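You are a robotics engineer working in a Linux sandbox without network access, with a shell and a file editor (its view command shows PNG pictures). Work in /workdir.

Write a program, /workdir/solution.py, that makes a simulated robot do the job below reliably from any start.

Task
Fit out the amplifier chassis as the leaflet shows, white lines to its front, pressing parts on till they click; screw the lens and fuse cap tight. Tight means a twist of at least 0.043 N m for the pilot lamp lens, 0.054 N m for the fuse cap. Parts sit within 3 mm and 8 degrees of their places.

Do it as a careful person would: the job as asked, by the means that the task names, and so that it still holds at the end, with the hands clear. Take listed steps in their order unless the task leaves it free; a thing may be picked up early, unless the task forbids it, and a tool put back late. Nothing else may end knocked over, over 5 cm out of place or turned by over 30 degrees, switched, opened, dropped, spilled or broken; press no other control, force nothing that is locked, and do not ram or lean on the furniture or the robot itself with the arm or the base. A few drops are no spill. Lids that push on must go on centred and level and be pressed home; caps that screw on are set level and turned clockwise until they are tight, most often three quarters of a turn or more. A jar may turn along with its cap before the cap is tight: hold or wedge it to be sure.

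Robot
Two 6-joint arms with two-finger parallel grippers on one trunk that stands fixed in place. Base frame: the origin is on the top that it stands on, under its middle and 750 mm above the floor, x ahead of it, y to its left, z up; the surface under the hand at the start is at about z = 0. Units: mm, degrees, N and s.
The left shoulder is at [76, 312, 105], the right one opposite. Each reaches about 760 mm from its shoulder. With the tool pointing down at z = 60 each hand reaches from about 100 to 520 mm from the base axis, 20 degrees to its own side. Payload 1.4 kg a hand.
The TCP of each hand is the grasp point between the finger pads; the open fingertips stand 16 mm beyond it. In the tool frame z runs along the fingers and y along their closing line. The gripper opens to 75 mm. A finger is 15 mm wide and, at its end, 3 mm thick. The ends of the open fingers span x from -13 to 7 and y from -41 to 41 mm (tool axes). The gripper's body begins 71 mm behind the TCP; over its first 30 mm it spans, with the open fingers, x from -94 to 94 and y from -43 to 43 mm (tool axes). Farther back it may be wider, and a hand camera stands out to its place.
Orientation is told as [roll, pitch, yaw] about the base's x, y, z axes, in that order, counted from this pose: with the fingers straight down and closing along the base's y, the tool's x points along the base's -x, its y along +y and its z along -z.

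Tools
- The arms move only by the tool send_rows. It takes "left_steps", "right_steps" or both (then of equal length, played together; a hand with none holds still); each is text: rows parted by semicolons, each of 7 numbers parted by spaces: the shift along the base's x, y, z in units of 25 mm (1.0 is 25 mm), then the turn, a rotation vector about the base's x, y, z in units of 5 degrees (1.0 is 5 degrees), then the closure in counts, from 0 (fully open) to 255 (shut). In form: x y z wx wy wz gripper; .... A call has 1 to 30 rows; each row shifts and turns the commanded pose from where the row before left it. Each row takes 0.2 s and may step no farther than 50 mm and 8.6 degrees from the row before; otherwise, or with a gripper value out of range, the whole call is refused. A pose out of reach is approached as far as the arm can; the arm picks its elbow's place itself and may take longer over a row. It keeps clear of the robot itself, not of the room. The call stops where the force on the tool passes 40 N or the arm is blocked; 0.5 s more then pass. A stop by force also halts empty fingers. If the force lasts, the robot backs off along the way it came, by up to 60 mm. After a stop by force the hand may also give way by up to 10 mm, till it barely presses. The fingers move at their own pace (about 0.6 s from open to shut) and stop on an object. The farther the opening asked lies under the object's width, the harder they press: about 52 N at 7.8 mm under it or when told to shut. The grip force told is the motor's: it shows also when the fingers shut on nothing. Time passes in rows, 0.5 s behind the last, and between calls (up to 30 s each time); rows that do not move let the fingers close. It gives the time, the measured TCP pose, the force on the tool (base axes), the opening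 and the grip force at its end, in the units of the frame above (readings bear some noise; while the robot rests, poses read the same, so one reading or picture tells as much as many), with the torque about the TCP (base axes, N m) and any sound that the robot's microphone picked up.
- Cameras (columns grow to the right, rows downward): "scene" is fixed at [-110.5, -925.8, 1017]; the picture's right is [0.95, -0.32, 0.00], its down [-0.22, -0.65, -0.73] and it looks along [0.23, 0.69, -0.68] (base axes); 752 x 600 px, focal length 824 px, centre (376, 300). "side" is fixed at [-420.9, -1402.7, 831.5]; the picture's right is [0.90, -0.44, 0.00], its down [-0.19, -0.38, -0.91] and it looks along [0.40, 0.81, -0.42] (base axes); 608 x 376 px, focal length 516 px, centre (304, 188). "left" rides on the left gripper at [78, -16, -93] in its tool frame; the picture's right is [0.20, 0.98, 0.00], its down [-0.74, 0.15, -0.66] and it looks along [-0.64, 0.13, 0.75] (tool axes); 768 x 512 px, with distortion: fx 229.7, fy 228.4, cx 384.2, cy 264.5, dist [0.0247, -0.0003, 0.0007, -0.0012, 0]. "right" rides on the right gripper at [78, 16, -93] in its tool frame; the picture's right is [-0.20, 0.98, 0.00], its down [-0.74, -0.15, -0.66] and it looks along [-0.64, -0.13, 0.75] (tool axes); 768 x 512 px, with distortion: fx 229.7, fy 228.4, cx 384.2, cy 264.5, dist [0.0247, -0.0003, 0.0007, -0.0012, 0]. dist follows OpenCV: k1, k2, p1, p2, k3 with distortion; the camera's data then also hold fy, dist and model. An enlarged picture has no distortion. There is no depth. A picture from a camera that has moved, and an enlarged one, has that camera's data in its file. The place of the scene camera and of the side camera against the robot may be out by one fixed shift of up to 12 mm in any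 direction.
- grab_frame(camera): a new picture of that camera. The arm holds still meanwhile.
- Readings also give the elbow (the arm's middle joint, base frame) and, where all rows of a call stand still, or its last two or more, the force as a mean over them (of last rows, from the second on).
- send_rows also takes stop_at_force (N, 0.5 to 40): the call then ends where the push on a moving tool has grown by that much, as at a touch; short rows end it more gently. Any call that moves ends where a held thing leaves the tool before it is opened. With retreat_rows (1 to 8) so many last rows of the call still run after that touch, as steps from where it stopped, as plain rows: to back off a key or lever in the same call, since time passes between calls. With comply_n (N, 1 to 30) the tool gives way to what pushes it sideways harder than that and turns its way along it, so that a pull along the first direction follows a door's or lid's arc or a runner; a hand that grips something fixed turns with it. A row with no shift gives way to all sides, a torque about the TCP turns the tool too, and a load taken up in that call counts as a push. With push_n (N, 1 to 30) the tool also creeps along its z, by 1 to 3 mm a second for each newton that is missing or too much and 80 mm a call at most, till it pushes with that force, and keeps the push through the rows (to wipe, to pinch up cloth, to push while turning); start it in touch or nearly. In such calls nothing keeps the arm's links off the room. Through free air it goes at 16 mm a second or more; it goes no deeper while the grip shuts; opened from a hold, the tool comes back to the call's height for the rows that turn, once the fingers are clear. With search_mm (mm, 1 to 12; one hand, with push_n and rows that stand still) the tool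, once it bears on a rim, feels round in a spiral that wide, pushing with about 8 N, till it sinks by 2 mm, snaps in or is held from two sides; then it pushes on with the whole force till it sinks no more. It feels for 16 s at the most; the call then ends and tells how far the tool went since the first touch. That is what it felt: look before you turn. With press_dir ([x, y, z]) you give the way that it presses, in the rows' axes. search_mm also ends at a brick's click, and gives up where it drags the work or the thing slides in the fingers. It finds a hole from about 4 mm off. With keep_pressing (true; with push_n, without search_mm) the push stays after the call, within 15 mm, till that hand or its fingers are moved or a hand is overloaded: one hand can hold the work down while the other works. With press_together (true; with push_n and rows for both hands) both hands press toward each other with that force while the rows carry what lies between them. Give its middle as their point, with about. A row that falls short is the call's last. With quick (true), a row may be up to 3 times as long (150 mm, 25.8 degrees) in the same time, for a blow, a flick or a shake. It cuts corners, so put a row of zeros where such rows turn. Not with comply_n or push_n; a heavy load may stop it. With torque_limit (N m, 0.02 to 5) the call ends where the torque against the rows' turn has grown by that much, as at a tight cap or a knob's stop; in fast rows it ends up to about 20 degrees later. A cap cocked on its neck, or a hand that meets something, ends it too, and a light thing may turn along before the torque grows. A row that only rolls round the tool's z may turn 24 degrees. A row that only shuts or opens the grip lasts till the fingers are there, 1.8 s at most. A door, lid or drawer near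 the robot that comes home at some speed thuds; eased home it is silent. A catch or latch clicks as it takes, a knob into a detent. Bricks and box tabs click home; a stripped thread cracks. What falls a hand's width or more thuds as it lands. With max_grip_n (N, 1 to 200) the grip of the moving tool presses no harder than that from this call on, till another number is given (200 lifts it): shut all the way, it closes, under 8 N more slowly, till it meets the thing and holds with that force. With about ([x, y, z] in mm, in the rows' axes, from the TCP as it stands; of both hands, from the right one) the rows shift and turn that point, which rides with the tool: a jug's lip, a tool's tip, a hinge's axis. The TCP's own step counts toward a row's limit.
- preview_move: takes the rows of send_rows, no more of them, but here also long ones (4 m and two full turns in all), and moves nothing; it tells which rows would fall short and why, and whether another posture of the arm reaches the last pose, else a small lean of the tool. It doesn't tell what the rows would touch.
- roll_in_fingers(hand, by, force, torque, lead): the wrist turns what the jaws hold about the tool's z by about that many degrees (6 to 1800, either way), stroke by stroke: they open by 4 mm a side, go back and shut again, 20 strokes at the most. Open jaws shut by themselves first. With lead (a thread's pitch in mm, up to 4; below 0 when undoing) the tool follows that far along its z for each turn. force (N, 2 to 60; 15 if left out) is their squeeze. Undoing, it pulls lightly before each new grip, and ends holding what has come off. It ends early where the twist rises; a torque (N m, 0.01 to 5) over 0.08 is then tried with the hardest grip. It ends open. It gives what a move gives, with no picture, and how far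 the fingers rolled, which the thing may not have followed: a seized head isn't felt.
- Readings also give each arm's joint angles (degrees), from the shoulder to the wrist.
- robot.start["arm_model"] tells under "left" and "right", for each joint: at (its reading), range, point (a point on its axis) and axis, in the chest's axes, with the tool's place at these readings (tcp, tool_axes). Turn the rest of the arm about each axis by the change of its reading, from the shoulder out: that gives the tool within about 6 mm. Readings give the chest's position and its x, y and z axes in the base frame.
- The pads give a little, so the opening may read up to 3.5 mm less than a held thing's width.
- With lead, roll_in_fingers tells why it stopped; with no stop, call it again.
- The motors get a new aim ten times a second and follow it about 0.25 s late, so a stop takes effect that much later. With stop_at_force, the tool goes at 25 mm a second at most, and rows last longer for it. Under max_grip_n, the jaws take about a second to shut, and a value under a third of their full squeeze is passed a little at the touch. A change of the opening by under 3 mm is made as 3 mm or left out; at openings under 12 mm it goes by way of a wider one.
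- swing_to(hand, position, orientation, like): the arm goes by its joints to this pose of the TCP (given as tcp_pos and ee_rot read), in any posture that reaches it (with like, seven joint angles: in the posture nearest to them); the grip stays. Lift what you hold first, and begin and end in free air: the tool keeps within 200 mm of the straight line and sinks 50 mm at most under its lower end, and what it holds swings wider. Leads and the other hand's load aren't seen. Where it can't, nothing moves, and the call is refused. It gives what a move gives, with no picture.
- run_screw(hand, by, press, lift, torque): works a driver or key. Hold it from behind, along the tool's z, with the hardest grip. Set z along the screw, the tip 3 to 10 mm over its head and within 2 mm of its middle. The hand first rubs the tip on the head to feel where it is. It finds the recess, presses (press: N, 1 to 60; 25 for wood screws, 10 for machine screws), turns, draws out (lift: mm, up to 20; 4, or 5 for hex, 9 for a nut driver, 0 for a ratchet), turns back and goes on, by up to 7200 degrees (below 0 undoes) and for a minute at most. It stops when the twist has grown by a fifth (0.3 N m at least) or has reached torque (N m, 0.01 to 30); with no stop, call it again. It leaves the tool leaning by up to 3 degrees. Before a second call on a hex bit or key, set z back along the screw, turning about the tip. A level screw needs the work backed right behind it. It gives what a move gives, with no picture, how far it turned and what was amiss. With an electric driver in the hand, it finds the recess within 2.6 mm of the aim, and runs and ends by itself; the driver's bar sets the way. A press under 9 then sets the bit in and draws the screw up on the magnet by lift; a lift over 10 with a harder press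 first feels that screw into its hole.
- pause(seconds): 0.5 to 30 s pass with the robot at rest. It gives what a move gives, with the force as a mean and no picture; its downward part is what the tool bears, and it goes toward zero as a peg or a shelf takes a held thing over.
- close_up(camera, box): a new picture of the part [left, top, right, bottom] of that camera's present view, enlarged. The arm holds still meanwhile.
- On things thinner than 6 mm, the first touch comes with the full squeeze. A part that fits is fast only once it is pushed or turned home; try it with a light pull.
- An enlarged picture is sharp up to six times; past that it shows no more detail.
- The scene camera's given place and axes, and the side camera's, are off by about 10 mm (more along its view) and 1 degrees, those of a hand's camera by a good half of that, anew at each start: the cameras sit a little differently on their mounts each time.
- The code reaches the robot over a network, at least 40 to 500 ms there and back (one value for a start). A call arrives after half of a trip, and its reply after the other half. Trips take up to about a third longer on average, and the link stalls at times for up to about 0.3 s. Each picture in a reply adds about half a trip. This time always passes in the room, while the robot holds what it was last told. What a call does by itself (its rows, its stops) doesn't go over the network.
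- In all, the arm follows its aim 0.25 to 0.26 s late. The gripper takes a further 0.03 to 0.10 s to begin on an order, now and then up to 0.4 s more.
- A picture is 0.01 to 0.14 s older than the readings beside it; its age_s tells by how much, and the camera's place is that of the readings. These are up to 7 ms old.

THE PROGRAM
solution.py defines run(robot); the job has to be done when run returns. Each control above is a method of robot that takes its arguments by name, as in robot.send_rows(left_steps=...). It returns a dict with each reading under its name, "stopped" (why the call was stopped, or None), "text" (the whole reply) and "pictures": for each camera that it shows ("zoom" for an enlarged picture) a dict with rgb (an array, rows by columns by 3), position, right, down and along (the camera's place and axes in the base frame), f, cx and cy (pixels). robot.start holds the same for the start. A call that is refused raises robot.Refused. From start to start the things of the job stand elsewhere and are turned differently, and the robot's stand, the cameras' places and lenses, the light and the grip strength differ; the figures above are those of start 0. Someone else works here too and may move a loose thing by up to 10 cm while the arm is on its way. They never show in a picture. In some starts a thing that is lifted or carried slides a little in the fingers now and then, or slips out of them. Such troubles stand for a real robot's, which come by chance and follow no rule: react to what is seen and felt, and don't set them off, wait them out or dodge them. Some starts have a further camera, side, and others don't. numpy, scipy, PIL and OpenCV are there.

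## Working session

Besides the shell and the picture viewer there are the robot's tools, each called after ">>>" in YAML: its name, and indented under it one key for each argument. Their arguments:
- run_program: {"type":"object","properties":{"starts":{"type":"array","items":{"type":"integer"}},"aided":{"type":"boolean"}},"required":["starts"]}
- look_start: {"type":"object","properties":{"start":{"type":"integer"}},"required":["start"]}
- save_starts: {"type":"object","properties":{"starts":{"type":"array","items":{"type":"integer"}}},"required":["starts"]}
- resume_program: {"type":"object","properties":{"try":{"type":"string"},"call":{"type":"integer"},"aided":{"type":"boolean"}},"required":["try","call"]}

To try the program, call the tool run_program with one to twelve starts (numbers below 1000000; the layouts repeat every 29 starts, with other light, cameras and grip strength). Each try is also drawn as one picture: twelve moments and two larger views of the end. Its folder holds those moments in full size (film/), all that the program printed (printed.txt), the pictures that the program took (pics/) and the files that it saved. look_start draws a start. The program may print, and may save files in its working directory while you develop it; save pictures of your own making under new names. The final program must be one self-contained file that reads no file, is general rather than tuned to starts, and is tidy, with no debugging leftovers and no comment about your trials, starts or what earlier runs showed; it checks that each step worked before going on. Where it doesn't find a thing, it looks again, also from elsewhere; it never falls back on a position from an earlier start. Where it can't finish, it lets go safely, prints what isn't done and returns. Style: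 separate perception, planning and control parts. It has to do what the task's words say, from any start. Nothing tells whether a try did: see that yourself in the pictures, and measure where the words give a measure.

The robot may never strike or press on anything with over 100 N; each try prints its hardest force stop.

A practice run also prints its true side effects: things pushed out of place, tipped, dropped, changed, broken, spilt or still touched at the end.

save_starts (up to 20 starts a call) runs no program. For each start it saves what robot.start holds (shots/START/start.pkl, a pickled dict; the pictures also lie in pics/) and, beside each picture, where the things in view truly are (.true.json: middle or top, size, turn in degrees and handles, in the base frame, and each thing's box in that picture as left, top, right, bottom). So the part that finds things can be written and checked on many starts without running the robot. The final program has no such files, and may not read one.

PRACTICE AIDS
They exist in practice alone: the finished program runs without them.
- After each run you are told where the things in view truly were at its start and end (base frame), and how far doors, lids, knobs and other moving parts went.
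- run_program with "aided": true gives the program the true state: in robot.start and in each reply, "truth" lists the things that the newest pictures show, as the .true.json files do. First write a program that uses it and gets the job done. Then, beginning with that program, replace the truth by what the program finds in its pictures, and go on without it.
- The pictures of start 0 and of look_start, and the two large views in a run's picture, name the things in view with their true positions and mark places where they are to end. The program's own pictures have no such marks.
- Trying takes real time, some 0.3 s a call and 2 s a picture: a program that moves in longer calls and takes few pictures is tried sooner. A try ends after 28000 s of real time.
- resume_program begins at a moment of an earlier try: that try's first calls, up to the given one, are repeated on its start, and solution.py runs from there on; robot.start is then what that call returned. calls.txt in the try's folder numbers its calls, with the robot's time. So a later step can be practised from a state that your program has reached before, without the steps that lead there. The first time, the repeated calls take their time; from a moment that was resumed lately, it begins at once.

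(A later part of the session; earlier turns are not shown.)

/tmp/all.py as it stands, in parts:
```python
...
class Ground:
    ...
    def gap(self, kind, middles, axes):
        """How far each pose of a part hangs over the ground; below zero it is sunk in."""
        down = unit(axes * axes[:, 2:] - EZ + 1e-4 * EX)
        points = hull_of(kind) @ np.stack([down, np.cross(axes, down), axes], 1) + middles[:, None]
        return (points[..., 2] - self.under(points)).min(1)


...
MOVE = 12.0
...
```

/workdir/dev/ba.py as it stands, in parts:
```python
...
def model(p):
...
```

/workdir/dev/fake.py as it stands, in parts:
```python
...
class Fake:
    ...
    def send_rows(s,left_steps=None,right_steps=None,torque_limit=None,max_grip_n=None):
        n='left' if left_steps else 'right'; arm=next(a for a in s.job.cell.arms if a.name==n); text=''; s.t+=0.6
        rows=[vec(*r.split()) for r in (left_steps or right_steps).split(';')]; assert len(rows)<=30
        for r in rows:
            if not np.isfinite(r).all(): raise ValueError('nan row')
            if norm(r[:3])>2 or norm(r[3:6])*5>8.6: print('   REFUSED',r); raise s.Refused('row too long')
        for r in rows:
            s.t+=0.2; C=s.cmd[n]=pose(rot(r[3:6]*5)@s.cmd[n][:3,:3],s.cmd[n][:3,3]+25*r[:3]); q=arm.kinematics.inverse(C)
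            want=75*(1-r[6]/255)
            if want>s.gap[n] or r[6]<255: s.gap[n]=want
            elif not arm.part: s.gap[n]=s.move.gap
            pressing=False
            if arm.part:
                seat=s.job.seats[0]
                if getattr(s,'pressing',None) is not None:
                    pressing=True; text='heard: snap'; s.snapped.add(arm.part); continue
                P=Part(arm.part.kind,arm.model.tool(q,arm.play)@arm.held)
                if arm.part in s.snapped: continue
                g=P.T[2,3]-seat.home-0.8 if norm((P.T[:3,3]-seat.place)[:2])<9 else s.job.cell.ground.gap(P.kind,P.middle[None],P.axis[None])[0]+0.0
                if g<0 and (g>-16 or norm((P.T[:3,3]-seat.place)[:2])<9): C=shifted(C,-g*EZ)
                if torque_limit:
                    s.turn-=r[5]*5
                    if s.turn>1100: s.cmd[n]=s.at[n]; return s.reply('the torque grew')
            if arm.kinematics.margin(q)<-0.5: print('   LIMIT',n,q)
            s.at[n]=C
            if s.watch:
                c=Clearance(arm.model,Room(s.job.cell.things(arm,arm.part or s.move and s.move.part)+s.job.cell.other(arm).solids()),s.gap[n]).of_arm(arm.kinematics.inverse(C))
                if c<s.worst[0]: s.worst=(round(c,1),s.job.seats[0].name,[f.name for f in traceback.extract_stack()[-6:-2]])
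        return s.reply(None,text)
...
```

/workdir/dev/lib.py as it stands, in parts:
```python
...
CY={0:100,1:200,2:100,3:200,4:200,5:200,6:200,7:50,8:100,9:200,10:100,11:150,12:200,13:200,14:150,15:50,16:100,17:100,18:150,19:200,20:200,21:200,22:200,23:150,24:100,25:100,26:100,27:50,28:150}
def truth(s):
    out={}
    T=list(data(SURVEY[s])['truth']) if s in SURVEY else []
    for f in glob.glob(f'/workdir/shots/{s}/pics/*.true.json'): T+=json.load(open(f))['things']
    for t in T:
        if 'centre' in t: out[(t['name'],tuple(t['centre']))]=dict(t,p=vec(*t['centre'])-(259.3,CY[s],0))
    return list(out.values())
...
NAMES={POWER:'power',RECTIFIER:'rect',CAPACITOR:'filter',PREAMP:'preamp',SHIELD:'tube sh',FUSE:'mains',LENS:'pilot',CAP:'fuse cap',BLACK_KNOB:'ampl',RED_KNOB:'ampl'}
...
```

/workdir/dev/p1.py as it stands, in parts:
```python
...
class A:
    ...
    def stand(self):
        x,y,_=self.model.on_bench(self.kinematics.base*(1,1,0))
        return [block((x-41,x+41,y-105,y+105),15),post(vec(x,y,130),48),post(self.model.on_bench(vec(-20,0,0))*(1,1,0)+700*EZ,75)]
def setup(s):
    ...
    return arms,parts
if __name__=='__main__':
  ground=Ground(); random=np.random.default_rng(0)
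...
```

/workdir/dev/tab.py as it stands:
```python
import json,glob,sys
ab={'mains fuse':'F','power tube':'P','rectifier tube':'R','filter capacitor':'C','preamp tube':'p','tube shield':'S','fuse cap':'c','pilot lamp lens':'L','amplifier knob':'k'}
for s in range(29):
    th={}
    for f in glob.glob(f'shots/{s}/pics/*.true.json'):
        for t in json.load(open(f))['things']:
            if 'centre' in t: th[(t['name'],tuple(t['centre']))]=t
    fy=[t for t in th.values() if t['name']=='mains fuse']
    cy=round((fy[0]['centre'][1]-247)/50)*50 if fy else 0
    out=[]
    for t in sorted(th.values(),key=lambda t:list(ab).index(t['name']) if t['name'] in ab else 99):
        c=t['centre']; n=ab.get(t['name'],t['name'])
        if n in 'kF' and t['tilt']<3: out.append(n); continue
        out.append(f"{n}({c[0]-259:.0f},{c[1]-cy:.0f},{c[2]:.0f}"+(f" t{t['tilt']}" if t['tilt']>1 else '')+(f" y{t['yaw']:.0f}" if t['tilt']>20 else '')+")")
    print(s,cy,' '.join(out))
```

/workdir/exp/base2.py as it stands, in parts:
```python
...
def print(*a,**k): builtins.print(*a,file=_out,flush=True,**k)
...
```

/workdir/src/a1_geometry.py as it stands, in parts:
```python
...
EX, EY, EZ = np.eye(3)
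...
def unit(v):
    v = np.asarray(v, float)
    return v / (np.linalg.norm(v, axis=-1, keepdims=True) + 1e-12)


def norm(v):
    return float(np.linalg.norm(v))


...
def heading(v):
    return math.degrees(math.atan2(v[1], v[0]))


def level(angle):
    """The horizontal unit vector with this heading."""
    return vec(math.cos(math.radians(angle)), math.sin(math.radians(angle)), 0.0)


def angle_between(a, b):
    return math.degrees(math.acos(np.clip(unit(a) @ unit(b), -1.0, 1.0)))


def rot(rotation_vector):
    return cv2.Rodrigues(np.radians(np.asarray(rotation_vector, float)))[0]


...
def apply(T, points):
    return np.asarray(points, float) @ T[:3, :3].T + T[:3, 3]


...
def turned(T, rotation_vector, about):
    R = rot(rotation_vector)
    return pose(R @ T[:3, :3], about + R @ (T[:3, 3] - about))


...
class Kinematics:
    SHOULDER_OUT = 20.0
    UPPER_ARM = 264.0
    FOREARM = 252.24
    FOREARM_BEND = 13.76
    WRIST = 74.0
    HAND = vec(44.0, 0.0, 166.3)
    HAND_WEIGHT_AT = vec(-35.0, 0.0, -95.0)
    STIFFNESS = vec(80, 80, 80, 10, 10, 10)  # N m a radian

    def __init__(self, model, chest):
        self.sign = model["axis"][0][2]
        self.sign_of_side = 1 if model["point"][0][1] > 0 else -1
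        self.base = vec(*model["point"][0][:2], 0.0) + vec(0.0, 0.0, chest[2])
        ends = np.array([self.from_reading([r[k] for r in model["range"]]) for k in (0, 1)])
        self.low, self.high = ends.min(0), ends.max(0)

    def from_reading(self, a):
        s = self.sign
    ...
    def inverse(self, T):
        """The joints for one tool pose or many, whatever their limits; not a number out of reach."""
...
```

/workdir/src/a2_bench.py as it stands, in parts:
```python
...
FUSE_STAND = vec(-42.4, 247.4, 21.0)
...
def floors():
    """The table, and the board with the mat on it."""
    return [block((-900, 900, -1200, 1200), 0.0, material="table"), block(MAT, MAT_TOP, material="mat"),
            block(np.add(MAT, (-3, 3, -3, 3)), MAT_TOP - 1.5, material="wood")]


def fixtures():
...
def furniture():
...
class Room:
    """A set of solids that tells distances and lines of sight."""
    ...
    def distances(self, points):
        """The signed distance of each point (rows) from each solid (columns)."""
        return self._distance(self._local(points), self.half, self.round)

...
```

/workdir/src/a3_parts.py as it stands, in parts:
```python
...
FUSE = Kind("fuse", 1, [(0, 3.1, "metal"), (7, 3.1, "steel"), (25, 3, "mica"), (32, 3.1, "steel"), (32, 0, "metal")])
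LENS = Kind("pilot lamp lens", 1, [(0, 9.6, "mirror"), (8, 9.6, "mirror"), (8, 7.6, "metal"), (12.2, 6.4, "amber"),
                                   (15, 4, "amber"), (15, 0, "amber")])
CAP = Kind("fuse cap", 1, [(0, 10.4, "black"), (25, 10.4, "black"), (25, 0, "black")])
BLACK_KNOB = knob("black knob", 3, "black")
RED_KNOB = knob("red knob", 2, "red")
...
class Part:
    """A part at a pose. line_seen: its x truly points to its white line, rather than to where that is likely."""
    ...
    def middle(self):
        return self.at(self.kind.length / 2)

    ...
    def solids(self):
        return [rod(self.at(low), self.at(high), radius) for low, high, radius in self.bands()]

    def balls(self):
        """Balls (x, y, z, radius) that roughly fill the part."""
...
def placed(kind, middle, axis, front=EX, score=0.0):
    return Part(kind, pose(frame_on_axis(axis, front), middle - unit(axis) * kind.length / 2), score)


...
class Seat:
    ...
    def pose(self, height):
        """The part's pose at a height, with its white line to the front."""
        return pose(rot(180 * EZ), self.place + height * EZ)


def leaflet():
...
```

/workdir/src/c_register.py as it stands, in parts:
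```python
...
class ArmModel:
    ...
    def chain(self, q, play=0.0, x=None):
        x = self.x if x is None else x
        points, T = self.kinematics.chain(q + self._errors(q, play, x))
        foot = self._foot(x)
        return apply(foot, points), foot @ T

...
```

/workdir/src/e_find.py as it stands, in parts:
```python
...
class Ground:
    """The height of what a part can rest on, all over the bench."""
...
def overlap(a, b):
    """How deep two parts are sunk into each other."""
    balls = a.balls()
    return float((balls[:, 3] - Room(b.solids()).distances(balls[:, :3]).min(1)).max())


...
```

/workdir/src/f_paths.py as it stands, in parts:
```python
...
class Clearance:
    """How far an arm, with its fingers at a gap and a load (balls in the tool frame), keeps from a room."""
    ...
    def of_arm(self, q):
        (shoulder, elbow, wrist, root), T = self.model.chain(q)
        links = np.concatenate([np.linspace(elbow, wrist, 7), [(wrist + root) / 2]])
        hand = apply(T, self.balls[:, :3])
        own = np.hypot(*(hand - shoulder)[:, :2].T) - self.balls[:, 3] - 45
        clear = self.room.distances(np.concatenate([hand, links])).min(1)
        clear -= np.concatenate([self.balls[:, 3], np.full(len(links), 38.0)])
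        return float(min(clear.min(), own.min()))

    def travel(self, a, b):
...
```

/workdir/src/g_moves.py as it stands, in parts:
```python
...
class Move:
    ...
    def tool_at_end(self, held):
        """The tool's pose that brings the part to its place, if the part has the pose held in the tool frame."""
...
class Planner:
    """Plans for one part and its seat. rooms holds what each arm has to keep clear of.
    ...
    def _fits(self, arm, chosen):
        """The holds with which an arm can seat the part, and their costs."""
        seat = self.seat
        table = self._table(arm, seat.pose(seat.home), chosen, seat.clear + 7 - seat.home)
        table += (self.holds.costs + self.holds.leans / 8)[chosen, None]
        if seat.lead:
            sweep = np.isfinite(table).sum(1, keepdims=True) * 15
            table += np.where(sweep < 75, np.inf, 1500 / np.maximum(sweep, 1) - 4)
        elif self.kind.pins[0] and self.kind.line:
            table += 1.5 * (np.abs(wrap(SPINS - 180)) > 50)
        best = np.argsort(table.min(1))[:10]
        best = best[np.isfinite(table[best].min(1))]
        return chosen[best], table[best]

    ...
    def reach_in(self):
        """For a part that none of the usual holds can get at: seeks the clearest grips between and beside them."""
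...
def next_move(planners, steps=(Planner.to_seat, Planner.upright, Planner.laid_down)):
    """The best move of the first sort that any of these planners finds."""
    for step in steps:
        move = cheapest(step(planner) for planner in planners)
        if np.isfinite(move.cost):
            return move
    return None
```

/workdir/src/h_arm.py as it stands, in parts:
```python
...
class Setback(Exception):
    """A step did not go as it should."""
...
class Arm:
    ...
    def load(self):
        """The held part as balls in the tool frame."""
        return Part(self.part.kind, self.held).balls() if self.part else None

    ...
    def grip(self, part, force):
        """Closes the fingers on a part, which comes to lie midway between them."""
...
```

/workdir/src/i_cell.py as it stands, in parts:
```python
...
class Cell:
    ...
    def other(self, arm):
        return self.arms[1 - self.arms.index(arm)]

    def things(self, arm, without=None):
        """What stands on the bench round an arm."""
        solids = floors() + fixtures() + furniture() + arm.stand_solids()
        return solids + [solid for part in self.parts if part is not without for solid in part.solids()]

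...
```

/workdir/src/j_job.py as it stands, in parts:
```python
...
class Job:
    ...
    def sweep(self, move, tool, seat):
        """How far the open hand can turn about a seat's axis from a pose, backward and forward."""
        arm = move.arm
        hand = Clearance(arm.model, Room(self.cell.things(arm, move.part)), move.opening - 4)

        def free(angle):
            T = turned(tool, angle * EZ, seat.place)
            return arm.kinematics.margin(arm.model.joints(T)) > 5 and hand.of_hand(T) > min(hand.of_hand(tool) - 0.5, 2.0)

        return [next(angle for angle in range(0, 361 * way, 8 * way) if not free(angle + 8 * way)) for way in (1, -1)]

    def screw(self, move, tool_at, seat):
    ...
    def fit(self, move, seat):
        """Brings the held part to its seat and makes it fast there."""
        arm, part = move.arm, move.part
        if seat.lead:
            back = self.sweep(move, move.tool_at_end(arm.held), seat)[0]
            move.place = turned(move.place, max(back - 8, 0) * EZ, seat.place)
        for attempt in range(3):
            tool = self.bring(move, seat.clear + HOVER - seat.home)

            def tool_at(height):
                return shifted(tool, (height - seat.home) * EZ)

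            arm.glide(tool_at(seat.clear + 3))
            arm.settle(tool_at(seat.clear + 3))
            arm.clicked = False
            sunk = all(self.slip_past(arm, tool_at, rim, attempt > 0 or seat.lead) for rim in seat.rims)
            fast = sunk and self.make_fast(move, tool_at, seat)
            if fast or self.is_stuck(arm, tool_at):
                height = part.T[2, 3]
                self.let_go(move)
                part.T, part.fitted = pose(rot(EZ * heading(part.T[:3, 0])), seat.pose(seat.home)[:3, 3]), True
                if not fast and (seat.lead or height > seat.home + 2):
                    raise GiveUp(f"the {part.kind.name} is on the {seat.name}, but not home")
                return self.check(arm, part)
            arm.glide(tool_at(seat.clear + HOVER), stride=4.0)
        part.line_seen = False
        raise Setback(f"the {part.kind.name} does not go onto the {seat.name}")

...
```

```bash
cd /workdir; python - <<'EOF'
p='src/g_moves.py'; s=open(p).read()
s=s.replace('''            sweep = np.isfinite(table).sum(1, keepdims=True) * 15
            table += np.where(sweep < 75, np.inf, 1500 / np.maximum(sweep, 1) - 4)
''','''            beside = [[np.roll(np.isfinite(table), way * step, 1) for step in range(1, 17)] for way in (1, -1)]
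            sweep = 15 * np.cumprod(beside, 1).sum((0, 1))
            table += np.where(sweep < 60, np.inf, 1200 / np.maximum(sweep, 1) - 5)
''')
open(p,'w').write(s)
p='src/f_paths.py'; s=open(p).read()
s=s.replace('''        own = np.hypot(*(hand - shoulder)[:, :2].T) - self.balls[:, 3] - 45
''','''        along = np.clip((hand - shoulder) @ unit(elbow - shoulder), 0, None)
        own = np.linalg.norm(hand - shoulder - np.outer(along, unit(elbow - shoulder)), axis=1) - self.balls[:, 3] - 50
''')
open(p,'w').write(s)
p='src/a1_geometry.py'; s=open(p).read()
s=s.replace('''        self.low, self.high = ends.min(0), ends.max(0)
''','''        self.low, self.high = ends.min(0), ends.max(0)
        (self.low if self.sign_of_side > 0 else self.high)[0] = -self.sign_of_side * self.INWARD_SWING
''').replace('''    WRIST = 74.0
''','''    WRIST = 74.0
    INWARD_SWING = 86.0  # farther in, the forearm meets the mast
''')
open(p,'w').write(s)
p='src/j_job.py'; s=open(p).read()
s=s.replace('''            back = self.sweep(move, move.tool_at_end(arm.held), seat)[0]
            move.place = turned(move.place, max(back - 8, 0) * EZ, seat.place)
''','''            back = self.sweep(move, move.tool_at_end(arm.held), seat)[0]
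            move.place = turned(move.place, (back - 4) * EZ, seat.place)
''')
s=s.replace('''        return [next(angle for angle in range(0, 361 * way, 8 * way) if not free(angle + 8 * way)) for way in (1, -1)]
''','''        first, last = (next(angle for angle in range(0, 361 * way, 4 * way) if not free(angle + 4 * way)) for way in (1, -1))
        if first - last < 36:
            raise Setback(f"there is no room to turn the {move.part.kind.name}")
        return first, last
''')
open(p,'w').write(s)
EOF
timeout -s INT 250 python -u dev/fake.py 12,0,7 2>&1 | tail -40 | cut -c1-220
```

```text
   LIMIT left [ 156.47  -14.53   52.94  272.81   -8.29 -161.1 ]
   near (-51.4, 'preamp tube 3', ['bring', 'travel', 'follow', '_send_all'])
   LIMIT left [ 165.53   -6.92   36.48  281.21  -17.3  -147.29]
   near (-61.2, 'shaft 1', ['take', 'travel', 'follow', '_send_all'])
layout 12 t 855 calls 439 pics 152 cpu 57
   near (-0.8, 'second power socket', ['take', 'take', 'glide', '_send_all'])
   near (-4.9, 'capacitor socket', ['park', 'let_go', 'glide', '_send_all'])
   near (-12.4, 'preamp socket 2', ['take', 'take', 'glide', '_send_all'])
   near (-2.9, 'fuse holder', ['take', 'take', 'glide', '_send_all'])
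   LIMIT left [-176.85  -14.47   51.73  278.1   -18.88 -157.94]
   LIMIT left [-177.59  -11.29   49.67  282.7   -19.65 -156.63]
   LIMIT left [-178.37   -8.2    47.82  287.17  -20.39 -155.27]
   LIMIT left [-179.17   -5.23   46.23  291.51  -21.12 -153.92]
   LIMIT left [-179.52   -3.94   45.6   293.41  -21.45 -153.31]
   LIMIT left [-179.68   -3.38   45.35  294.25  -21.6  -153.04]
   LIMIT left [ 179.63   -4.11   45.23  293.41  -21.4  -154.36]
   LIMIT left [ 177.65   -6.2    44.92  291.    -20.81 -158.15]
   LIMIT left [ 175.67   -8.3    44.65  288.57  -20.23 -161.94]
   LIMIT left [ 173.69  -10.42   44.42  286.1   -19.65 -165.73]
   near (-56.5, 'fuse holder', ['bring', 'travel', 'follow', '_send_all'])
layout 0 t 1112 calls 549 pics 204 cpu 68
   near (-15.8, 'second power socket', ['take', 'take', 'glide', '_send_all'])
   near (-6.5, 'second power socket', ['bring', 'travel', 'follow', '_send_all'])
   LIMIT left [ 164.9   -21.05   73.72  219.07    7.76 -140.11]
   LIMIT left [ 166.85  -16.67   72.82  222.13    8.25 -141.57]
   LIMIT left [ 167.73  -14.71   72.43  223.5     8.47 -142.23]
   LIMIT left [ 168.12  -13.83   72.26  224.1     8.57 -142.52]
   LIMIT left [ 168.88  -14.92   72.9   223.15    8.28 -144.03]
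   LIMIT left [ 171.02  -18.06   74.79  220.39    7.46 -148.35]
   LIMIT left [ 173.17  -21.22   76.74  217.61    6.64 -152.66]
   LIMIT left [ 175.24  -24.39   78.73  214.79    5.9  -156.97]
   near (-43.2, 'preamp socket 3', ['take', 'travel', 'follow', '_send_all'])
layout 7 t 980 calls 477 pics 172 cpu 60
```

```bash
cd /workdir; python - <<'EOF'
p='src/f_paths.py'; s=open(p).read()
s=s.replace('''        return float(min(clear.min(), own.min()))
''','''        return float(min(clear.min(), own.min(), (root - shoulder) @ level(q[0]) - 45))
''')
open(p,'w').write(s)
p='dev/fake.py'; s=open(p).read()
s=s.replace('''                c=Clearance(arm.model,Room(s.job.cell.things(arm,arm.part or s.move and s.move.part)+s.job.cell.other(arm).solids()),s.gap[n]).of_arm(arm.kinematics.inverse(C))
                if c<s.worst[0]: s.worst=(round(c,1),s.job.seats[0].name,[f.name for f in traceback.extract_stack()[-6:-2]])''','''                cl=Clearance(arm.model,Room(s.job.cell.things(arm,arm.part or s.move and s.move.part)+s.job.cell.other(arm).solids()),s.gap[n]); q=arm.kinematics.inverse(C); c=cl.of_arm(q)
                if c<s.worst[0]:
                    (sh,el,wr,ro),T=arm.model.chain(q); P=np.concatenate([apply(T,cl.balls[:,:3]),np.linspace(el,wr,7),[(wr+ro)/2]]); d=cl.room.distances(P)-np.r_[cl.balls[:,3],[38]*8][:,None]; i,k=np.unravel_index(d.argmin(),d.shape)
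                    s.worst=(round(c,1),s.job.seats[0].name,[f.name for f in traceback.extract_stack()[-6:-2]],round(d.min(),1),cl.balls[i].round() if i<len(cl.balls) else i-len(cl.balls),cl.room.solids[k].T[:3,3].round(),cl.room.solids[k].half.round(),q.round())''')
open(p,'w').write(s)
EOF
(timeout -s INT 400 python -u dev/fake.py 0,7,1,2 > /tmp/fa.txt 2>&1 &  timeout -s INT 400 python -u dev/fake.py 3,4,5,6 > /tmp/fb.txt 2>&1; wait); cat /tmp/fa.txt /tmp/fb.txt | sed 's/array//g; s/  */ /g' | cut -c1-260
```

```text
 near (-0.8, 'second power socket', ['take', 'take', 'glide', '_send_all'], np.float64(-0.8), ([ 4., -19., -3., 3.]), ([166., 435., 36.]), ([24., 40., 4.]), ([ 48., 14., 117., 14., 3., -62.]))
 near (-4.9, 'capacitor socket', ['park', 'let_go', 'glide', '_send_all'], np.float64(17.2), ([-64., 35., -77., 12.]), ([-185., 197., 65.]), ([48., 48., 65.]), ([ 98., -35., 149., 66., 26., -83.]))
 near (-12.4, 'preamp socket 2', ['take', 'take', 'glide', '_send_all'], np.float64(7.3), ([ 88., -16., -103., 20.]), ([-185., 197., 65.]), ([48., 48., 65.]), ([ 54., -30., 141., 42., 7., 10.]))
 near (-2.9, 'fuse holder', ['take', 'take', 'glide', '_send_all'], np.float64(9.0), ([ -7., -11., 16., 2.]), ([-42., 247., -14.]), ([12., 12., 36.]), ([ 22., -14., 134., 58., 2., -10.]))
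layout 0 t 1102 calls 545 pics 204 cpu 97
 near (-15.8, 'second power socket', ['take', 'take', 'glide', '_send_all'], np.float64(1.9), ([-16., 24., 4., 2.]), ([-54., 374., 20.]), ([10., 10., 24.]), ([ 19., -4., 134., 63., -15., 6.]))
 near (-6.5, 'second power socket', ['bring', 'travel', 'follow', '_send_all'], np.float64(20.9), ([-7., 16., 16., 2.]), ([-54., 374., 20.]), ([10., 10., 24.]), ([ 19., -5., 128., 70., -14., 5.]))
layout 7 t 966 calls 471 pics 172 cpu 75
capacitor: no way is found to take a capacitor
capacitor: no way is found to take a capacitor
capacitor: no way is found to take a capacitor
capacitor: no way is found to take a capacitor
capacitor: no way is found to take a capacitor
capacitor: no way is found to take a capacitor
capacitor: no way is found to take a capacitor
capacitor: no way is found to take a capacitor
capacitor: no way is found to take a capacitor
capacitor: no way is found to take a capacitor
capacitor: no way is found to take a capacitor
capacitor: no way is found to take a capacitor
capacitor: no way is found to take a capacitor
 near (-3.4, 'capacitor socket', ['take', 'take', 'grip', 'set_gap'], np.float64(-3.4), ([-10., 11., 10., 2.]), ([ 89., 624., -11.]), ([33., 96., 39.]), ([ 50., 37., 83., 36., -17., 55.]))
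 near (-0.7, 'capacitor socket', ['let_go', 'rel', 'release', 'set_gap'], np.float64(-0.7), ([ 5., -24., 16., 2.]), ([ 0., 0., -25.]), ([ 900., 1200., 25.]), ([ 73., 13., 121., 13., -7., 79.]))
 STOP the capacitor could not be fitted
 near (-2.1, 'preamp tube 1', ['take', 'take', 'glide', '_send_all'], np.float64(13.3), ([ -5., 33., -77., 12.]), ([-202., -502., 65.]), ([48., 48., 65.]), ([ -6., -43., 153., 68., -47., -84.]))
 near (-2.5, 'preamp tube 1', ['park', 'let_go', 'glide', '_send_all'], np.float64(13.9), ([-83., -33., -77., 12.]), ([-202., -502., 65.]), ([48., 48., 65.]), ([-16., -28., 152., 71., -36., 70.]))
layout 1 t 881 calls 445 pics 156 cpu 112
layout 2 t 911 calls 443 pics 152 cpu 57
 near (-3.0, 'second power socket', ['take', 'take', 'grip', 'set_gap'], np.float64(-3.0), ([ 4., -17., -3., 3.]), ([166., 435., 36.]), ([24., 40., 4.]), ([ 53., 43., 68., 56., 1., -66.]))
layout 3 t 943 calls 476 pics 170 cpu 72
 near (-5.7, 'preamp tube 3', ['take', 'travel', 'follow', '_send_all'], np.float64(9.7), ([ 88., 16., -103., 20.]), ([-199., -499., 65.]), ([48., 48., 65.]), ([ 47., -40., 151., 30., -6., -9.]))
layout 4 t 954 calls 486 pics 172 cpu 82
 near (-0.9, 'rectifier socket', ['take', 'take', 'glide', '_send_all'], np.float64(-0.9), ([ 5., -18., 4., 2.]), ([166., 435., 36.]), ([24., 40., 4.]), ([ 55., 29., 96., 21., 4., -56.]))
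 search
 STOP no fuse cap is to be seen
 search
 STOP no red knob is to be seen
layout 5 t 831 calls 420 pics 166 cpu 86
layout 6 t 848 calls 431 pics 158 cpu 61
```

```bash
cd /workdir; sed -i 's/- self.balls\[:, 3\] - 50$/- self.balls[:, 3] - 33/' src/f_paths.py; python dev/tab.py | cut -c1-330; python - <<'EOF'
import sys; sys.argv=['x']
exec(open('/workdir/dev/p1.py').read().split("if __name__")[0])
arms,parts=setup(1)
for p in parts[:7]: print(p.kind.name,p.middle,p.axis)
EOF
```

```text
0 100 F P(157,248,16 t93 y-5) P(158,486,16 t93 y-165) R(16,430,25 t92 y125) C(-43,314,25 t90 y41) p(11,352,42) p(-53,428,19 t90 y-173) p(-43,373,19 t90 y-31) S(-32,-367,21 t90 y-52) S(80,-387,41) S(80,-439,41) c(-93,-370,22) L(-27,-284,17) k k k
1 200 F P(36,309,49 t6) P(72,251,51) R(29,390,53) C(18,528,16 t90 y-87) p(-38,423,19 t90 y156) p(-63,353,19 t90 y-146) p(96,495,10 t90 y80) S(75,-351,21 t90 y-172) S(21,-343,21 t90 y-95) S(-91,-379,21 t90 y-9) c(-48,-268,22) L(80,-284,17) k k k
2 100 F P(72,367,51) P(37,242,49 t6) R(-31,301,24 t92 y-39) C(72,309,46) p(-30,448,19 t90 y-21) p(12,438,19 t90 y-115) p(-51,396,19 t90 y61) S(80,-335,41) S(-28,-380,21 t90 y-165) S(-53,-286,21 t90 y169) c(-66,-234,22) L(80,-284,17) k k k
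3 200 F(-43,246,25 t8) P(129,478,16 t93 y38) P(72,251,51) R(-48,351,25 t92 y125) C(-39,414,25 t90 y141) p(23,401,19 t90 y-131) p(40,445,19 t90 y168) p(-34,296,19 t90 y86) S(-40,-356,21 t90 y-75) S(80,-387,41) S(92,-460,21 t90 y-169) c(-75,-227,22) L(62,-241,17) k k k
4 0 P(17,634,24 t93 y122) P(72,451,51) R(-49,726,16 t92 y-83) C(72,509,46) p(-29,588,19 t90 y-89) p(-50,539,19 t90 y18) p(74,679,10 t90 y114) S(80,-135,41) S(46,-186,21 t90 y151) S(-44,-110,21 t90 y-35) c(89,-235,22) L(53,-29,17) k k k k
5 0 P(24,622,24 t93 y-143) P(37,441,49 t6) R(161,685,15 t92 y-165) C(169,552,16 t90 y178) p(-18,595,19 t90 y-19) p(-56,527,19 t90 y-116) p(-38,646,19 t90 y118) S(80,-135,41) S(68,-195,21 t90 y-6) S(-107,-195,21 t90 y-59) c(-121,93,22) L(66,-29,17) k k k k
6 200 F P(154,453,15 t93 y18) P(72,251,51) R(-7,423,25 t92 y-41) C(-34,337,25 t90 y-17) p(11,352,42) p(11,302,42) p(11,252,42) S(31,-392,21 t90 y89) S(80,-387,41) S(25,-441,21 t90 y-12) c(-123,-186,22) L(53,-225,17) k k k
7 50 F P(-68,344,24 t93 y96) P(72,251,51) R(72,425,56) C(-13,438,25 t90 y-36) p(-51,373,19 t90 y-90) p(-47,284,19 t90 y-145) p(11,252,42) S(80,-335,41) S(80,-387,41) S(-52,-346,21 t90 y17) c(-90,-292,22) L(80,-284,17) k k k
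8 100 F P(-9,391,24 t93 y72) P(72,251,51) R(70,515,16 t92 y114) C(72,309,46) p(-5,433,19 t90 y-63) p(-58,335,19 t90 y-175) p(-28,301,19 t90 y156) S(-31,-377,21 t90 y66) S(80,-387,41) S(80,-439,41) c(-51,-306,22) L(-32,-226,17) k k k
9 0 P(-36,648,25 t93 y-31) P(34,450,49 t6) R(39,670,22 t103 y67) C(13,604,25 t90 y-131) p(-49,587,19 t90 y49) p(122,419,10 t90 y-39) p(-44,491,19 t90 y-18) S(80,-135,41) S(80,-187,41) S(39,-250,21 t90 y-156) c(-104,-28,22) L(80,-84,17) k k k k
10 100 F P(25,513,16 t93 y-121) P(121,380,16 t93 y13) R(-57,355,24 t92 y63) C(-30,299,25 t90 y-32) p(28,407,19 t90 y178) p(-23,412,19 t90 y-70) p(11,252,42) S(-27,-359,21 t90 y-171) S(80,-387,41) S(80,-439,41) L(80,-284,17) k k k k
11 150 F P(72,367,51) P(72,251,51) R(22,435,25 t92 y175) C(72,309,46) p(-26,371,19 t90 y164) p(-28,427,19 t90 y152) p(-49,281,19 t90 y-73) S(80,-335,41) S(80,-387,41) S(-77,-461,22 t108 y-3) c(-42,-237,22) L(70,-229,17) k k k
12 200 F P(72,367,51) P(72,251,51) R(72,425,56) C(72,309,46) p(-33,345,19 t90 y-34) p(-21,299,19 t90 y-171) p(-36,442,19 t90 y-95) S(80,-335,41) S(80,-387,41) S(-40,-468,20 t100 y-8) c(-49,-422,22) k k k k
13 0 P(-52,532,25 t93 y146) P(-28,722,16 t93 y-93) R(14,623,25 t92 y57) C(-43,582,25 t90 y-131) p(-44,487,19 t90 y-79) p(11,502,42) p(27,415,19 t90 y-85) S(80,-135,41) S(80,-187,41) S(80,-239,41) c(-66,-223,22) L(80,-84,17) k k k k
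14 150 F P(72,367,51) P(72,251,51) R(72,425,56) C(-1,405,27 t94 y36) p(-50,407,19 t90 y-41) p(-23,275,19 t90 y-162) p(-58,320,19 t90 y-179) S(80,-335,41) S(-27,-426,21 t90 y-116) S(-78,-324,21 t90 y-112) c(-116,-133,22) L(80,-284,17) k k k
15 50 F P(72,367,51) P(-33,427,25 t93 y-164) R(-29,313,24 t92 y-35) C(-58,376,25 t90 y127) p(37,314,19 t90 y-179) p(23,417,19 t90 y-122) p(11,252,42) S(24,-341,21 t90 y-156) S(72,-414,21 t90 y-99) S(-74,-339,21 t90 y-133) c(-105,-249,22) L(80,-284,17) k k k
16 100 F P(10,508,16 t93 y-111) P(72,251,51) R(-52,354,25 t92 y-88) C(72,309,46) p(11,352,42) p(87,519,10 t90 y-87) p(5,407,19 t90 y83) S(80,-335,41) S(18,-341,21 t90 y-86) S(-44,-331,21 t90 y127) L(80,-284,17) k k k k
17 100 F P(-12,527,15 t93 y-78) P(111,248,15 t93 y13) R(72,425,56) C(72,309,46) p(11,352,42) p(-31,307,19 t90 y-24) p(-10,389,19 t90 y70) S(80,-335,41) S(80,-387,41) S(-98,-237,21 t90 y-93) c(-25,-452,22) L(80,-284,17) k k k
18 150 F P(72,367,51) P(-5,424,25 t93 y3) R(72,425,56) C(72,309,46) p(-52,285,19 t90 y-42) p(-39,366,19 t90 y17) p(50,247,37 t44 y137) S(80,-335,41) S(80,-387,41) S(107,-457,18 t100 y111) c(-71,-281,22) L(4,-238,17) k k k
19 0 P(-50,491,25 t93 y-27) P(72,451,51) R(-55,586,25 t92 y-71) C(64,714,16 t90 y90) p(1,584,19 t90 y87) p(34,614,19 t90 y-157) p(11,452,42) S(80,-135,41) S(-33,-199,21 t90 y-33) S(66,-276,12 t90 y90) c(-112,81,22) L(69,-72,17) k k k k
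20 200 F P(138,482,16 t93 y0) P(72,251,51) R(-55,289,25 t92 y46) C(72,309,46) p(16,436,19 t90 y84) p(11,302,42) p(-23,387,19 t90 y-44) S(80,-335,41) S(-37,-415,21 t90 y52) S(-86,-450,21 t90 y70) c(-46,-262,22) L(50,-261,17) k k k
21 200 F P(72,367,51) P(72,251,51) R(72,425,56) C(72,309,46) p(-33,401,19 t90 y-36) p(11,302,42) p(-38,354,19 t90 y-14) S(-34,-379,21 t90 y127) S(60,-421,21 t90 y84) S(-57,-449,21 t90 y126) c(-92,-307,22) L(80,-284,17) k k k
22 200 F(-43,246,25 t8) P(120,401,15 t93 y8) P(72,251,51) R(-47,324,25 t92 y58) C(72,309,46) p(-6,437,19 t90 y-57) p(-28,388,19 t90 y92) p(-28,273,23 t101 y81) S(-33,-403,21 t90 y149) S(80,-387,41) S(-66,-451,21 t90 y-162) c(-102,-250,22) L(-25,-282,17) k k k
23 150 F P(165,441,15 t93 y-155) P(-40,349,25 t93 y-134) R(32,425,25 t92 y84) C(72,309,46) p(-47,299,19 t90 y-85) p(-30,404,19 t90 y-107) p(67,253,37 t20) S(-35,-395,21 t90 y163) S(80,-387,41) S(86,-458,21 t90 y124) c(-67,-344,22) L(80,-284,17) k k k
24 100 F P(72,367,51) P(72,251,51) R(72,425,56) C(-38,349,25 t90 y-16) p(-53,403,19 t90 y159) p(-52,277,19 t90 y-45) p(3,424,19 t90 y-101) S(70,-327,21 t90 y151) S(80,-387,41) S(-45,-328,21 t90 y-132) c(-103,-306,22) L(80,-284,17) k k k
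25 100 F P(31,409,24 t93 y-163) P(155,480,16 t93 y179) R(-34,432,24 t92 y-30) C(37,294,45 t6) p(-35,347,19 t90 y93) p(-37,305,19 t90 y-26) p(11,252,42) S(80,-335,41) S(72,-406,21 t90 y-27) S(25,-444,21 t90 y81) c(-73,-281,22) L(3,-238,17) k k k
26 100 F P(-20,382,24 t93 y-56) P(72,251,51) R(129,494,15 t92 y45) C(72,309,46) p(17,434,19 t90 y175) p(41,393,19 t90 y2) p(-48,309,19 t90 y56) S(80,-335,41) S(80,-387,41) S(-52,-277,21 t90 y-63) c(-69,-341,22) L(80,-284,17) k k k
27 50 F P(12,398,25 t93 y-93) P(72,251,51) R(142,378,15 t92 y79) C(-59,385,25 t90 y126) p(-48,303,19 t90 y-103) p(11,302,42) p(11,252,42) S(80,-335,41) S(-29,-358,21 t90 y124) S(-68,-435,21 t90 y71) c(-73,-297,22) L(80,-284,17) k k k
28 150 F P(71,424,51) P(72,251,51) R(-41,356,25 t92 y171) C(72,309,46) p(-49,281,19 t90 y-77) p(14,407,19 t90 y141) p(11,252,42) S(80,-335,41) S(80,-387,41) S(31,-496,15 t90 y111) c(-70,-307,22) L(80,-284,17) k k k
rectifier [ 29.01 389.87  53.31] [0. 0. 1.]
power tube [ 36.32 308.98  49.85] [-0.11  0.    0.99]
capacitor [ 18.78 528.77  15.79] [-1.   -0.05 -0.01]
power tube [ 72.06 251.06  51.72] [0. 0. 1.]
preamp tube [-62.08 352.09  19.57] [-0.56  0.83 -0.04]
preamp tube [-37.21 423.83  19.81] [-0.42 -0.91  0.01]
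preamp tube [ 96.18 495.32  10.99] [ 0.98 -0.17 -0.06]
```

```bash
cd /workdir; python - <<'EOF'
import sys; sys.argv=['x']
exec(open('/workdir/dev/p1.py').read().split("if __name__")[0])
for s in (0,1,2,3,4,5,6,7,9,10,11,12,18,22,23):
    arms,parts=setup(s)
    print(s,' '.join(f"{p.kind.name[0]}({p.middle[0]:.0f},{p.middle[1]:.0f},{p.middle[2]:.0f} t{p.tilt:.0f} l{heading(p.T[:3,0]):.0f})" for p in parts if 'knob' in p.kind.name))
print([t for t in truth(1) if t['name'].startswith('filter')])
print(arms[0].model.x,arms[1].model.x)
EOF
```

```text
0 b(15,-422,19 t0 l-105) r(69,-244,19 t0 l-135) b(70,-324,19 t0 l172) b(17,-343,19 t0 l-169) r(-51,-483,11 t98 l11)
1 b(-1,-393,19 t0 l2) b(-39,-430,18 t0 l-98) r(6,-271,19 t0 l-118) b(-35,-308,19 t0 l2) r(-92,-292,19 t0 l148)
2 r(17,-247,19 t0 l-162) b(32,-408,18 t0 l-51) r(-82,-452,18 t0 l-3) b(17,-343,18 t0 l-171) b(-2,-297,18 t0 l-155)
3 r(-45,-412,19 t0 l14) r(23,-273,20 t0 l54) b(17,-391,19 t0 l-138) b(17,-343,19 t0 l-169) b(-28,-288,19 t0 l-42)
4 r(-28,-242,19 t0 l61) b(-19,-401,19 t0 l-15) r(-101,-359,20 t0 l-115) b(17,-295,20 t0 l147) b(18,-343,20 t0 l-169)
5 r(-37,-289,19 t0 l149) b(-2,-392,19 t0 l-33) b(17,-343,19 t0 l-170) b(75,-281,19 t0 l-6)
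6 b(27,-344,19 t0 l-132) r(-3,-229,20 t0 l80) b(-27,-389,19 t0 l73) r(-42,-289,19 t0 l31) b(20,-275,19 t0 l-161)
7 r(-15,-247,20 t0 l59) b(7,-434,20 t0 l177) b(59,-246,20 t0 l84) b(18,-343,19 t0 l-168) r(-44,-394,19 t0 l-140)
9 b(18,-343,19 t0 l-170) r(17,-247,19 t0 l-159) b(-9,-298,19 t0 l-131) b(-23,-357,18 t0 l-0) r(-83,-362,18 t0 l117)
10 r(48,-239,20 t0 l67) r(-104,-262,19 t0 l128) b(16,-426,18 t0 l102) b(16,-319,19 t0 l84) b(61,-341,19 t0 l69)
11 r(-91,-354,19 t0 l-73) r(17,-247,19 t0 l-159) b(17,-343,18 t0 l-168) b(-23,-430,18 t0 l2) b(-33,-299,19 t0 l6)
12 r(13,-449,19 t0 l-50) r(33,-233,20 t0 l-54) b(18,-343,19 t0 l-171) b(-20,-301,19 t0 l-119) b(-27,-352,19 t0 l123)
18 r(-83,-381,19 t0 l25) b(-36,-379,19 t0 l175) b(-31,-305,19 t0 l-102) b(12,-332,19 t0 l-155) r(64,-238,20 t0 l-103)
22 r(71,-279,20 t0 l40) b(17,-391,19 t0 l-141) r(-106,-398,19 t0 l47) b(-36,-339,19 t0 l-44) b(18,-318,19 t0 l-26)
23 b(17,-391,19 t0 l-140) r(-71,-289,19 t0 l-97) b(17,-295,19 t0 l144) b(66,-333,20 t0 l-135) r(46,-230,20 t0 l-165)
[{'name': 'filter capacitor', 'centre': [277.0, 728.0, 16.0], 'size': [32.0, 32.0, 68.0], 'yaw': -87.0, 'tilt': 90, 'foot_top_z': [-6.0, 38.0], 'box': [429, 326, 433, 340], 'p': array([ 17.7, 528. ,  16. ])}]
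[  0.08   0.3    0.05   2.68   0.5    1.04   0.     0.09   0.01   0.69   0.79   0.23   0.01  13.21 -28.89  -4.08  -0.2   -1.32   0.17   5.87  -3.54 -14.31  -0.32   0.08
  -0.51] [  0.09  -0.58   0.47   5.74   1.28  -1.03   0.     0.13   0.07   0.91   0.96   0.22   0.02  27.99 -25.44  -4.01  -0.31  -0.68   0.21   9.9    0.03  -1.04   0.09   0.05
  -0.33]
```

```bash
cd /workdir; python - <<'EOF'
p='dev/p1.py'; s=open(p).read()
s=s.replace("if __name__=='__main__':",'''def setup_truth(s,flip=0):
    st=pickle.load(open(f'/workdir/shots/{s}/start.pkl','rb')); x=np.zeros(25); x[14]=120-CY[s]
    arms=[A(n,st,x.copy()) for n in('left','right')]; parts=[]; rnd=np.random.default_rng(s)
    kinds={v:k for k,v in NAMES.items() if 'knob' not in k.name}
    for t in truth(s):
        k=next((k for n,k in kinds.items() if t['name'].startswith(n)),None)
        if k is None or any(norm(p.middle-t['p'])<9 for p in parts): continue
        if t['tilt']<50: parts.append(placed(k,t['p'],EZ,level(t['yaw']-90))); parts[-1].line_seen=True
        else: parts.append(placed(k,t['p'],level(t['yaw']+90+180*((flip+rnd.integers(2))%2)),-EZ))
    for k in (BLACK_KNOB,)*3+(RED_KNOB,)*2+(CAP,LENS,FUSE):
        while sum(p.kind is k for p in parts)<k.count:
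            p=Part(k,pose(rot(EZ*rnd.uniform(0,360)),FUSE_STAND*(1,1,0)+9*EZ if k is FUSE else (rnd.uniform(-105,75),rnd.uniform(-440,-230),9))); p.line_seen=True
            if k is FUSE or all(overlap(p,o)<-12 for o in parts): parts.append(p)
    return arms,parts
if __name__=='__main__':''')
open(p,'w').write(s)
EOF
cat > dev/p5.py <<'EOF'
import sys
ARGS=sys.argv[1:]; sys.argv=['x']
exec(open('/workdir/dev/p1.py').read().split("if __name__")[0])
ground=Ground(); random=np.random.default_rng(0)
for s in [int(a) for a in ARGS[0].split(',')]:
  for flip in (0,1):
    arms,parts=setup_truth(s,flip); n=0; T0=time.time()
    for seat in leaflet()[:int(ARGS[1])]:
        for step in range(5):
            options=[p for p in parts if p.kind is seat.kind and not p.fitted]
            if not options: print(s,seat.name,'no part'); break
            def pl(spare=12): return [Planner({a:Room(floors()+fixtures()+furniture()+[so for o in parts if o is not p for so in o.solids()]+a.stand()+arms[1-i].solids()) for i,a in enumerate(arms)},ground,p,seat,0.0,random,spare) for p in options]
            m=next_move(pl()); how=''
            for spare in (12,8):
                if m is None: m=next_move([x.reach_in() for x in pl(spare)]); how=f'reach{spare}'
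            if m is None: print('  ',s,flip,seat.kind.name,'NO MOVE',[(p.middle.round().tolist(),round(heading(p.axis))) for p in options]); parts.remove(options[0]); break
            p=m.part; n+=1
            if how or m.gap<1.4*p.kind.radius: print('  ',s,flip,seat.kind.name,how,p.middle.round(),round(heading(p.axis)),f'gap {m.gap:.0f} cost {m.cost:.0f} lean {angle_between(m.grip[:3,2],-EZ):.0f}')
            p.T=m.place
            if m.seated: p.fitted=True; break
        else: print('  ',s,flip,seat.name,'LOOP')
    print(s,'moves',n,f'cpu {time.time()-T0:.0f}',flush=True)
EOF
(timeout -s INT 570 python -u dev/p5.py 0,1,2,3,4,5,6,7,8,9,10,11,13,14 7 > /tmp/fa.txt 2>&1 &  timeout -s INT 570 python -u dev/p5.py 15,16,17,18,19,20,21,22,23,24,25,26,27,28 7 > /tmp/fb.txt 2>&1; wait); cat /tmp/fa.txt /tmp/fb.txt | grep -v moves | cut -c1-200;  cat /tmp/fa.txt /tmp/fb.txt | grep moves | tr '\n' ';'
```

```text
   0 0 power tube reach12 [158. 486.  16.] 105 gap 28 cost 51 lean 101
   0 1 power tube reach12 [158. 486.  16.] -75 gap 28 cost 53 lean 87
   1 0 capacitor reach12 [ 18. 528.  16.] 3 gap 32 cost 62 lean 92
   1 1 capacitor NO MOVE [([18.0, 528.0, 16.0], -177)]
   5 0 rectifier reach12 [161. 485.  15.] 105 gap 28 cost 56 lean 99
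   5 0 capacitor reach12 [169. 352.  16.] -92 gap 32 cost 51 lean 69
   5 1 rectifier reach12 [161. 485.  15.] -75 gap 28 cost 57 lean 90
   5 1 capacitor reach12 [169. 352.  16.] 88 gap 32 cost 53 lean 110
   6 0 power tube reach12 [154. 453.  15.] 108 gap 28 cost 52 lean 92
   9 0 preamp tube reach12 [122. 219.  10.] 51 gap 20 cost 55 lean 80
   9 1 preamp tube reach12 [122. 219.  10.] -129 gap 20 cost 55 lean 98
   13 0 power tube reach12 [-28. 522.  16.] 177 gap 32 cost 52 lean 99
   13 0 preamp tube reach12 [ 27. 215.  19.] -175 gap 20 cost 57 lean 78
   13 1 power tube reach12 [-28. 522.  16.] -3 gap 28 cost 52 lean 80
   13 1 preamp tube reach12 [ 27. 215.  19.] 5 gap 20 cost 57 lean 101
   15 0 preamp tube NO MOVE [([37.0, 314.0, 19.0], 91)]
   15 1 preamp tube NO MOVE [([37.0, 314.0, 19.0], -89)]
   16 0 preamp tube NO MOVE [([87.0, 519.0, 10.0], -177)]
   16 1 preamp tube NO MOVE [([87.0, 519.0, 10.0], 3)]
   17 0 power tube reach12 [-12. 527.  15.] -168 gap 28 cost 35 lean 66
   17 0 power tube reach12 [111. 248.  15.] -77 gap 28 cost 50 lean 125
   17 1 power tube reach12 [111. 248.  15.] 103 gap 32 cost 52 lean 53
   17 1 power tube reach12 [-12. 527.  15.] 12 gap 32 cost 57 lean 112
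   22 1 power tube reach12 [120. 401.  15.] 98 gap 32 cost 70 lean 120
   23 0 power tube reach12 [165. 441.  15.] -65 gap 19 cost 60 lean 93
   23 1 power tube reach12 [165. 441.  15.] 115 gap 28 cost 60 lean 87
   26 0 preamp tube reach8 [ 41. 393.  19.] 92 gap 20 cost 58 lean 90
   26 1 preamp tube reach8 [ 41. 393.  19.] -88 gap 20 cost 58 lean 90
0 moves 17 cpu 18;0 moves 17 cpu 17;1 moves 15 cpu 25;1 moves 10 cpu 16;2 moves 12 cpu 11;2 moves 12 cpu 11;3 moves 16 cpu 18;3 moves 17 cpu 12;4 moves 15 cpu 12;4 moves 16 cpu 21;5 moves 19 cpu 29;5 moves 17 cpu 18;6 moves 11 cpu 9;6 moves 13 cpu 10;7 moves 12 cpu 10;7 moves 13 cpu 14;8 moves 14 cpu 12;8 moves 15 cpu 13;9 moves 18 cpu 23;9 moves 15 cpu 17;10 moves 15 cpu 11;10 moves 16 cpu 15;11 moves 14 cpu 21;11 moves 14 cpu 22;13 moves 18 cpu 18;13 moves 15 cpu 8;14 moves 13 cpu 8;14 moves 13 cpu 9;15 moves 13 cpu 23;15 moves 13 cpu 22;16 moves 10 cpu 11;16 moves 11 cpu 12;17 moves 13 cpu 21;17 moves 14 cpu 20;18 moves 12 cpu 12;18 moves 13 cpu 15;19 moves 15 cpu 14;19 moves 15 cpu 12;20 moves 13 cpu 10;20 moves 13 cpu 9;21 moves 11 cpu 12;21 moves 10 cpu 10;22 moves 13 cpu 10;22 moves 16 cpu 20;23 moves 14 cpu 15;23 moves 16 cpu 18;24 moves 14 cpu 18;24 moves 13 cpu 13;25 moves 14 cpu 12;25 moves 15 cpu 13;26 moves 15 cpu 17;26 moves 15 cpu 18;27 moves 14 cpu 11;27 moves 12 cpu 9;28 moves 11 cpu 9;28 moves 12 cpu 13;
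```

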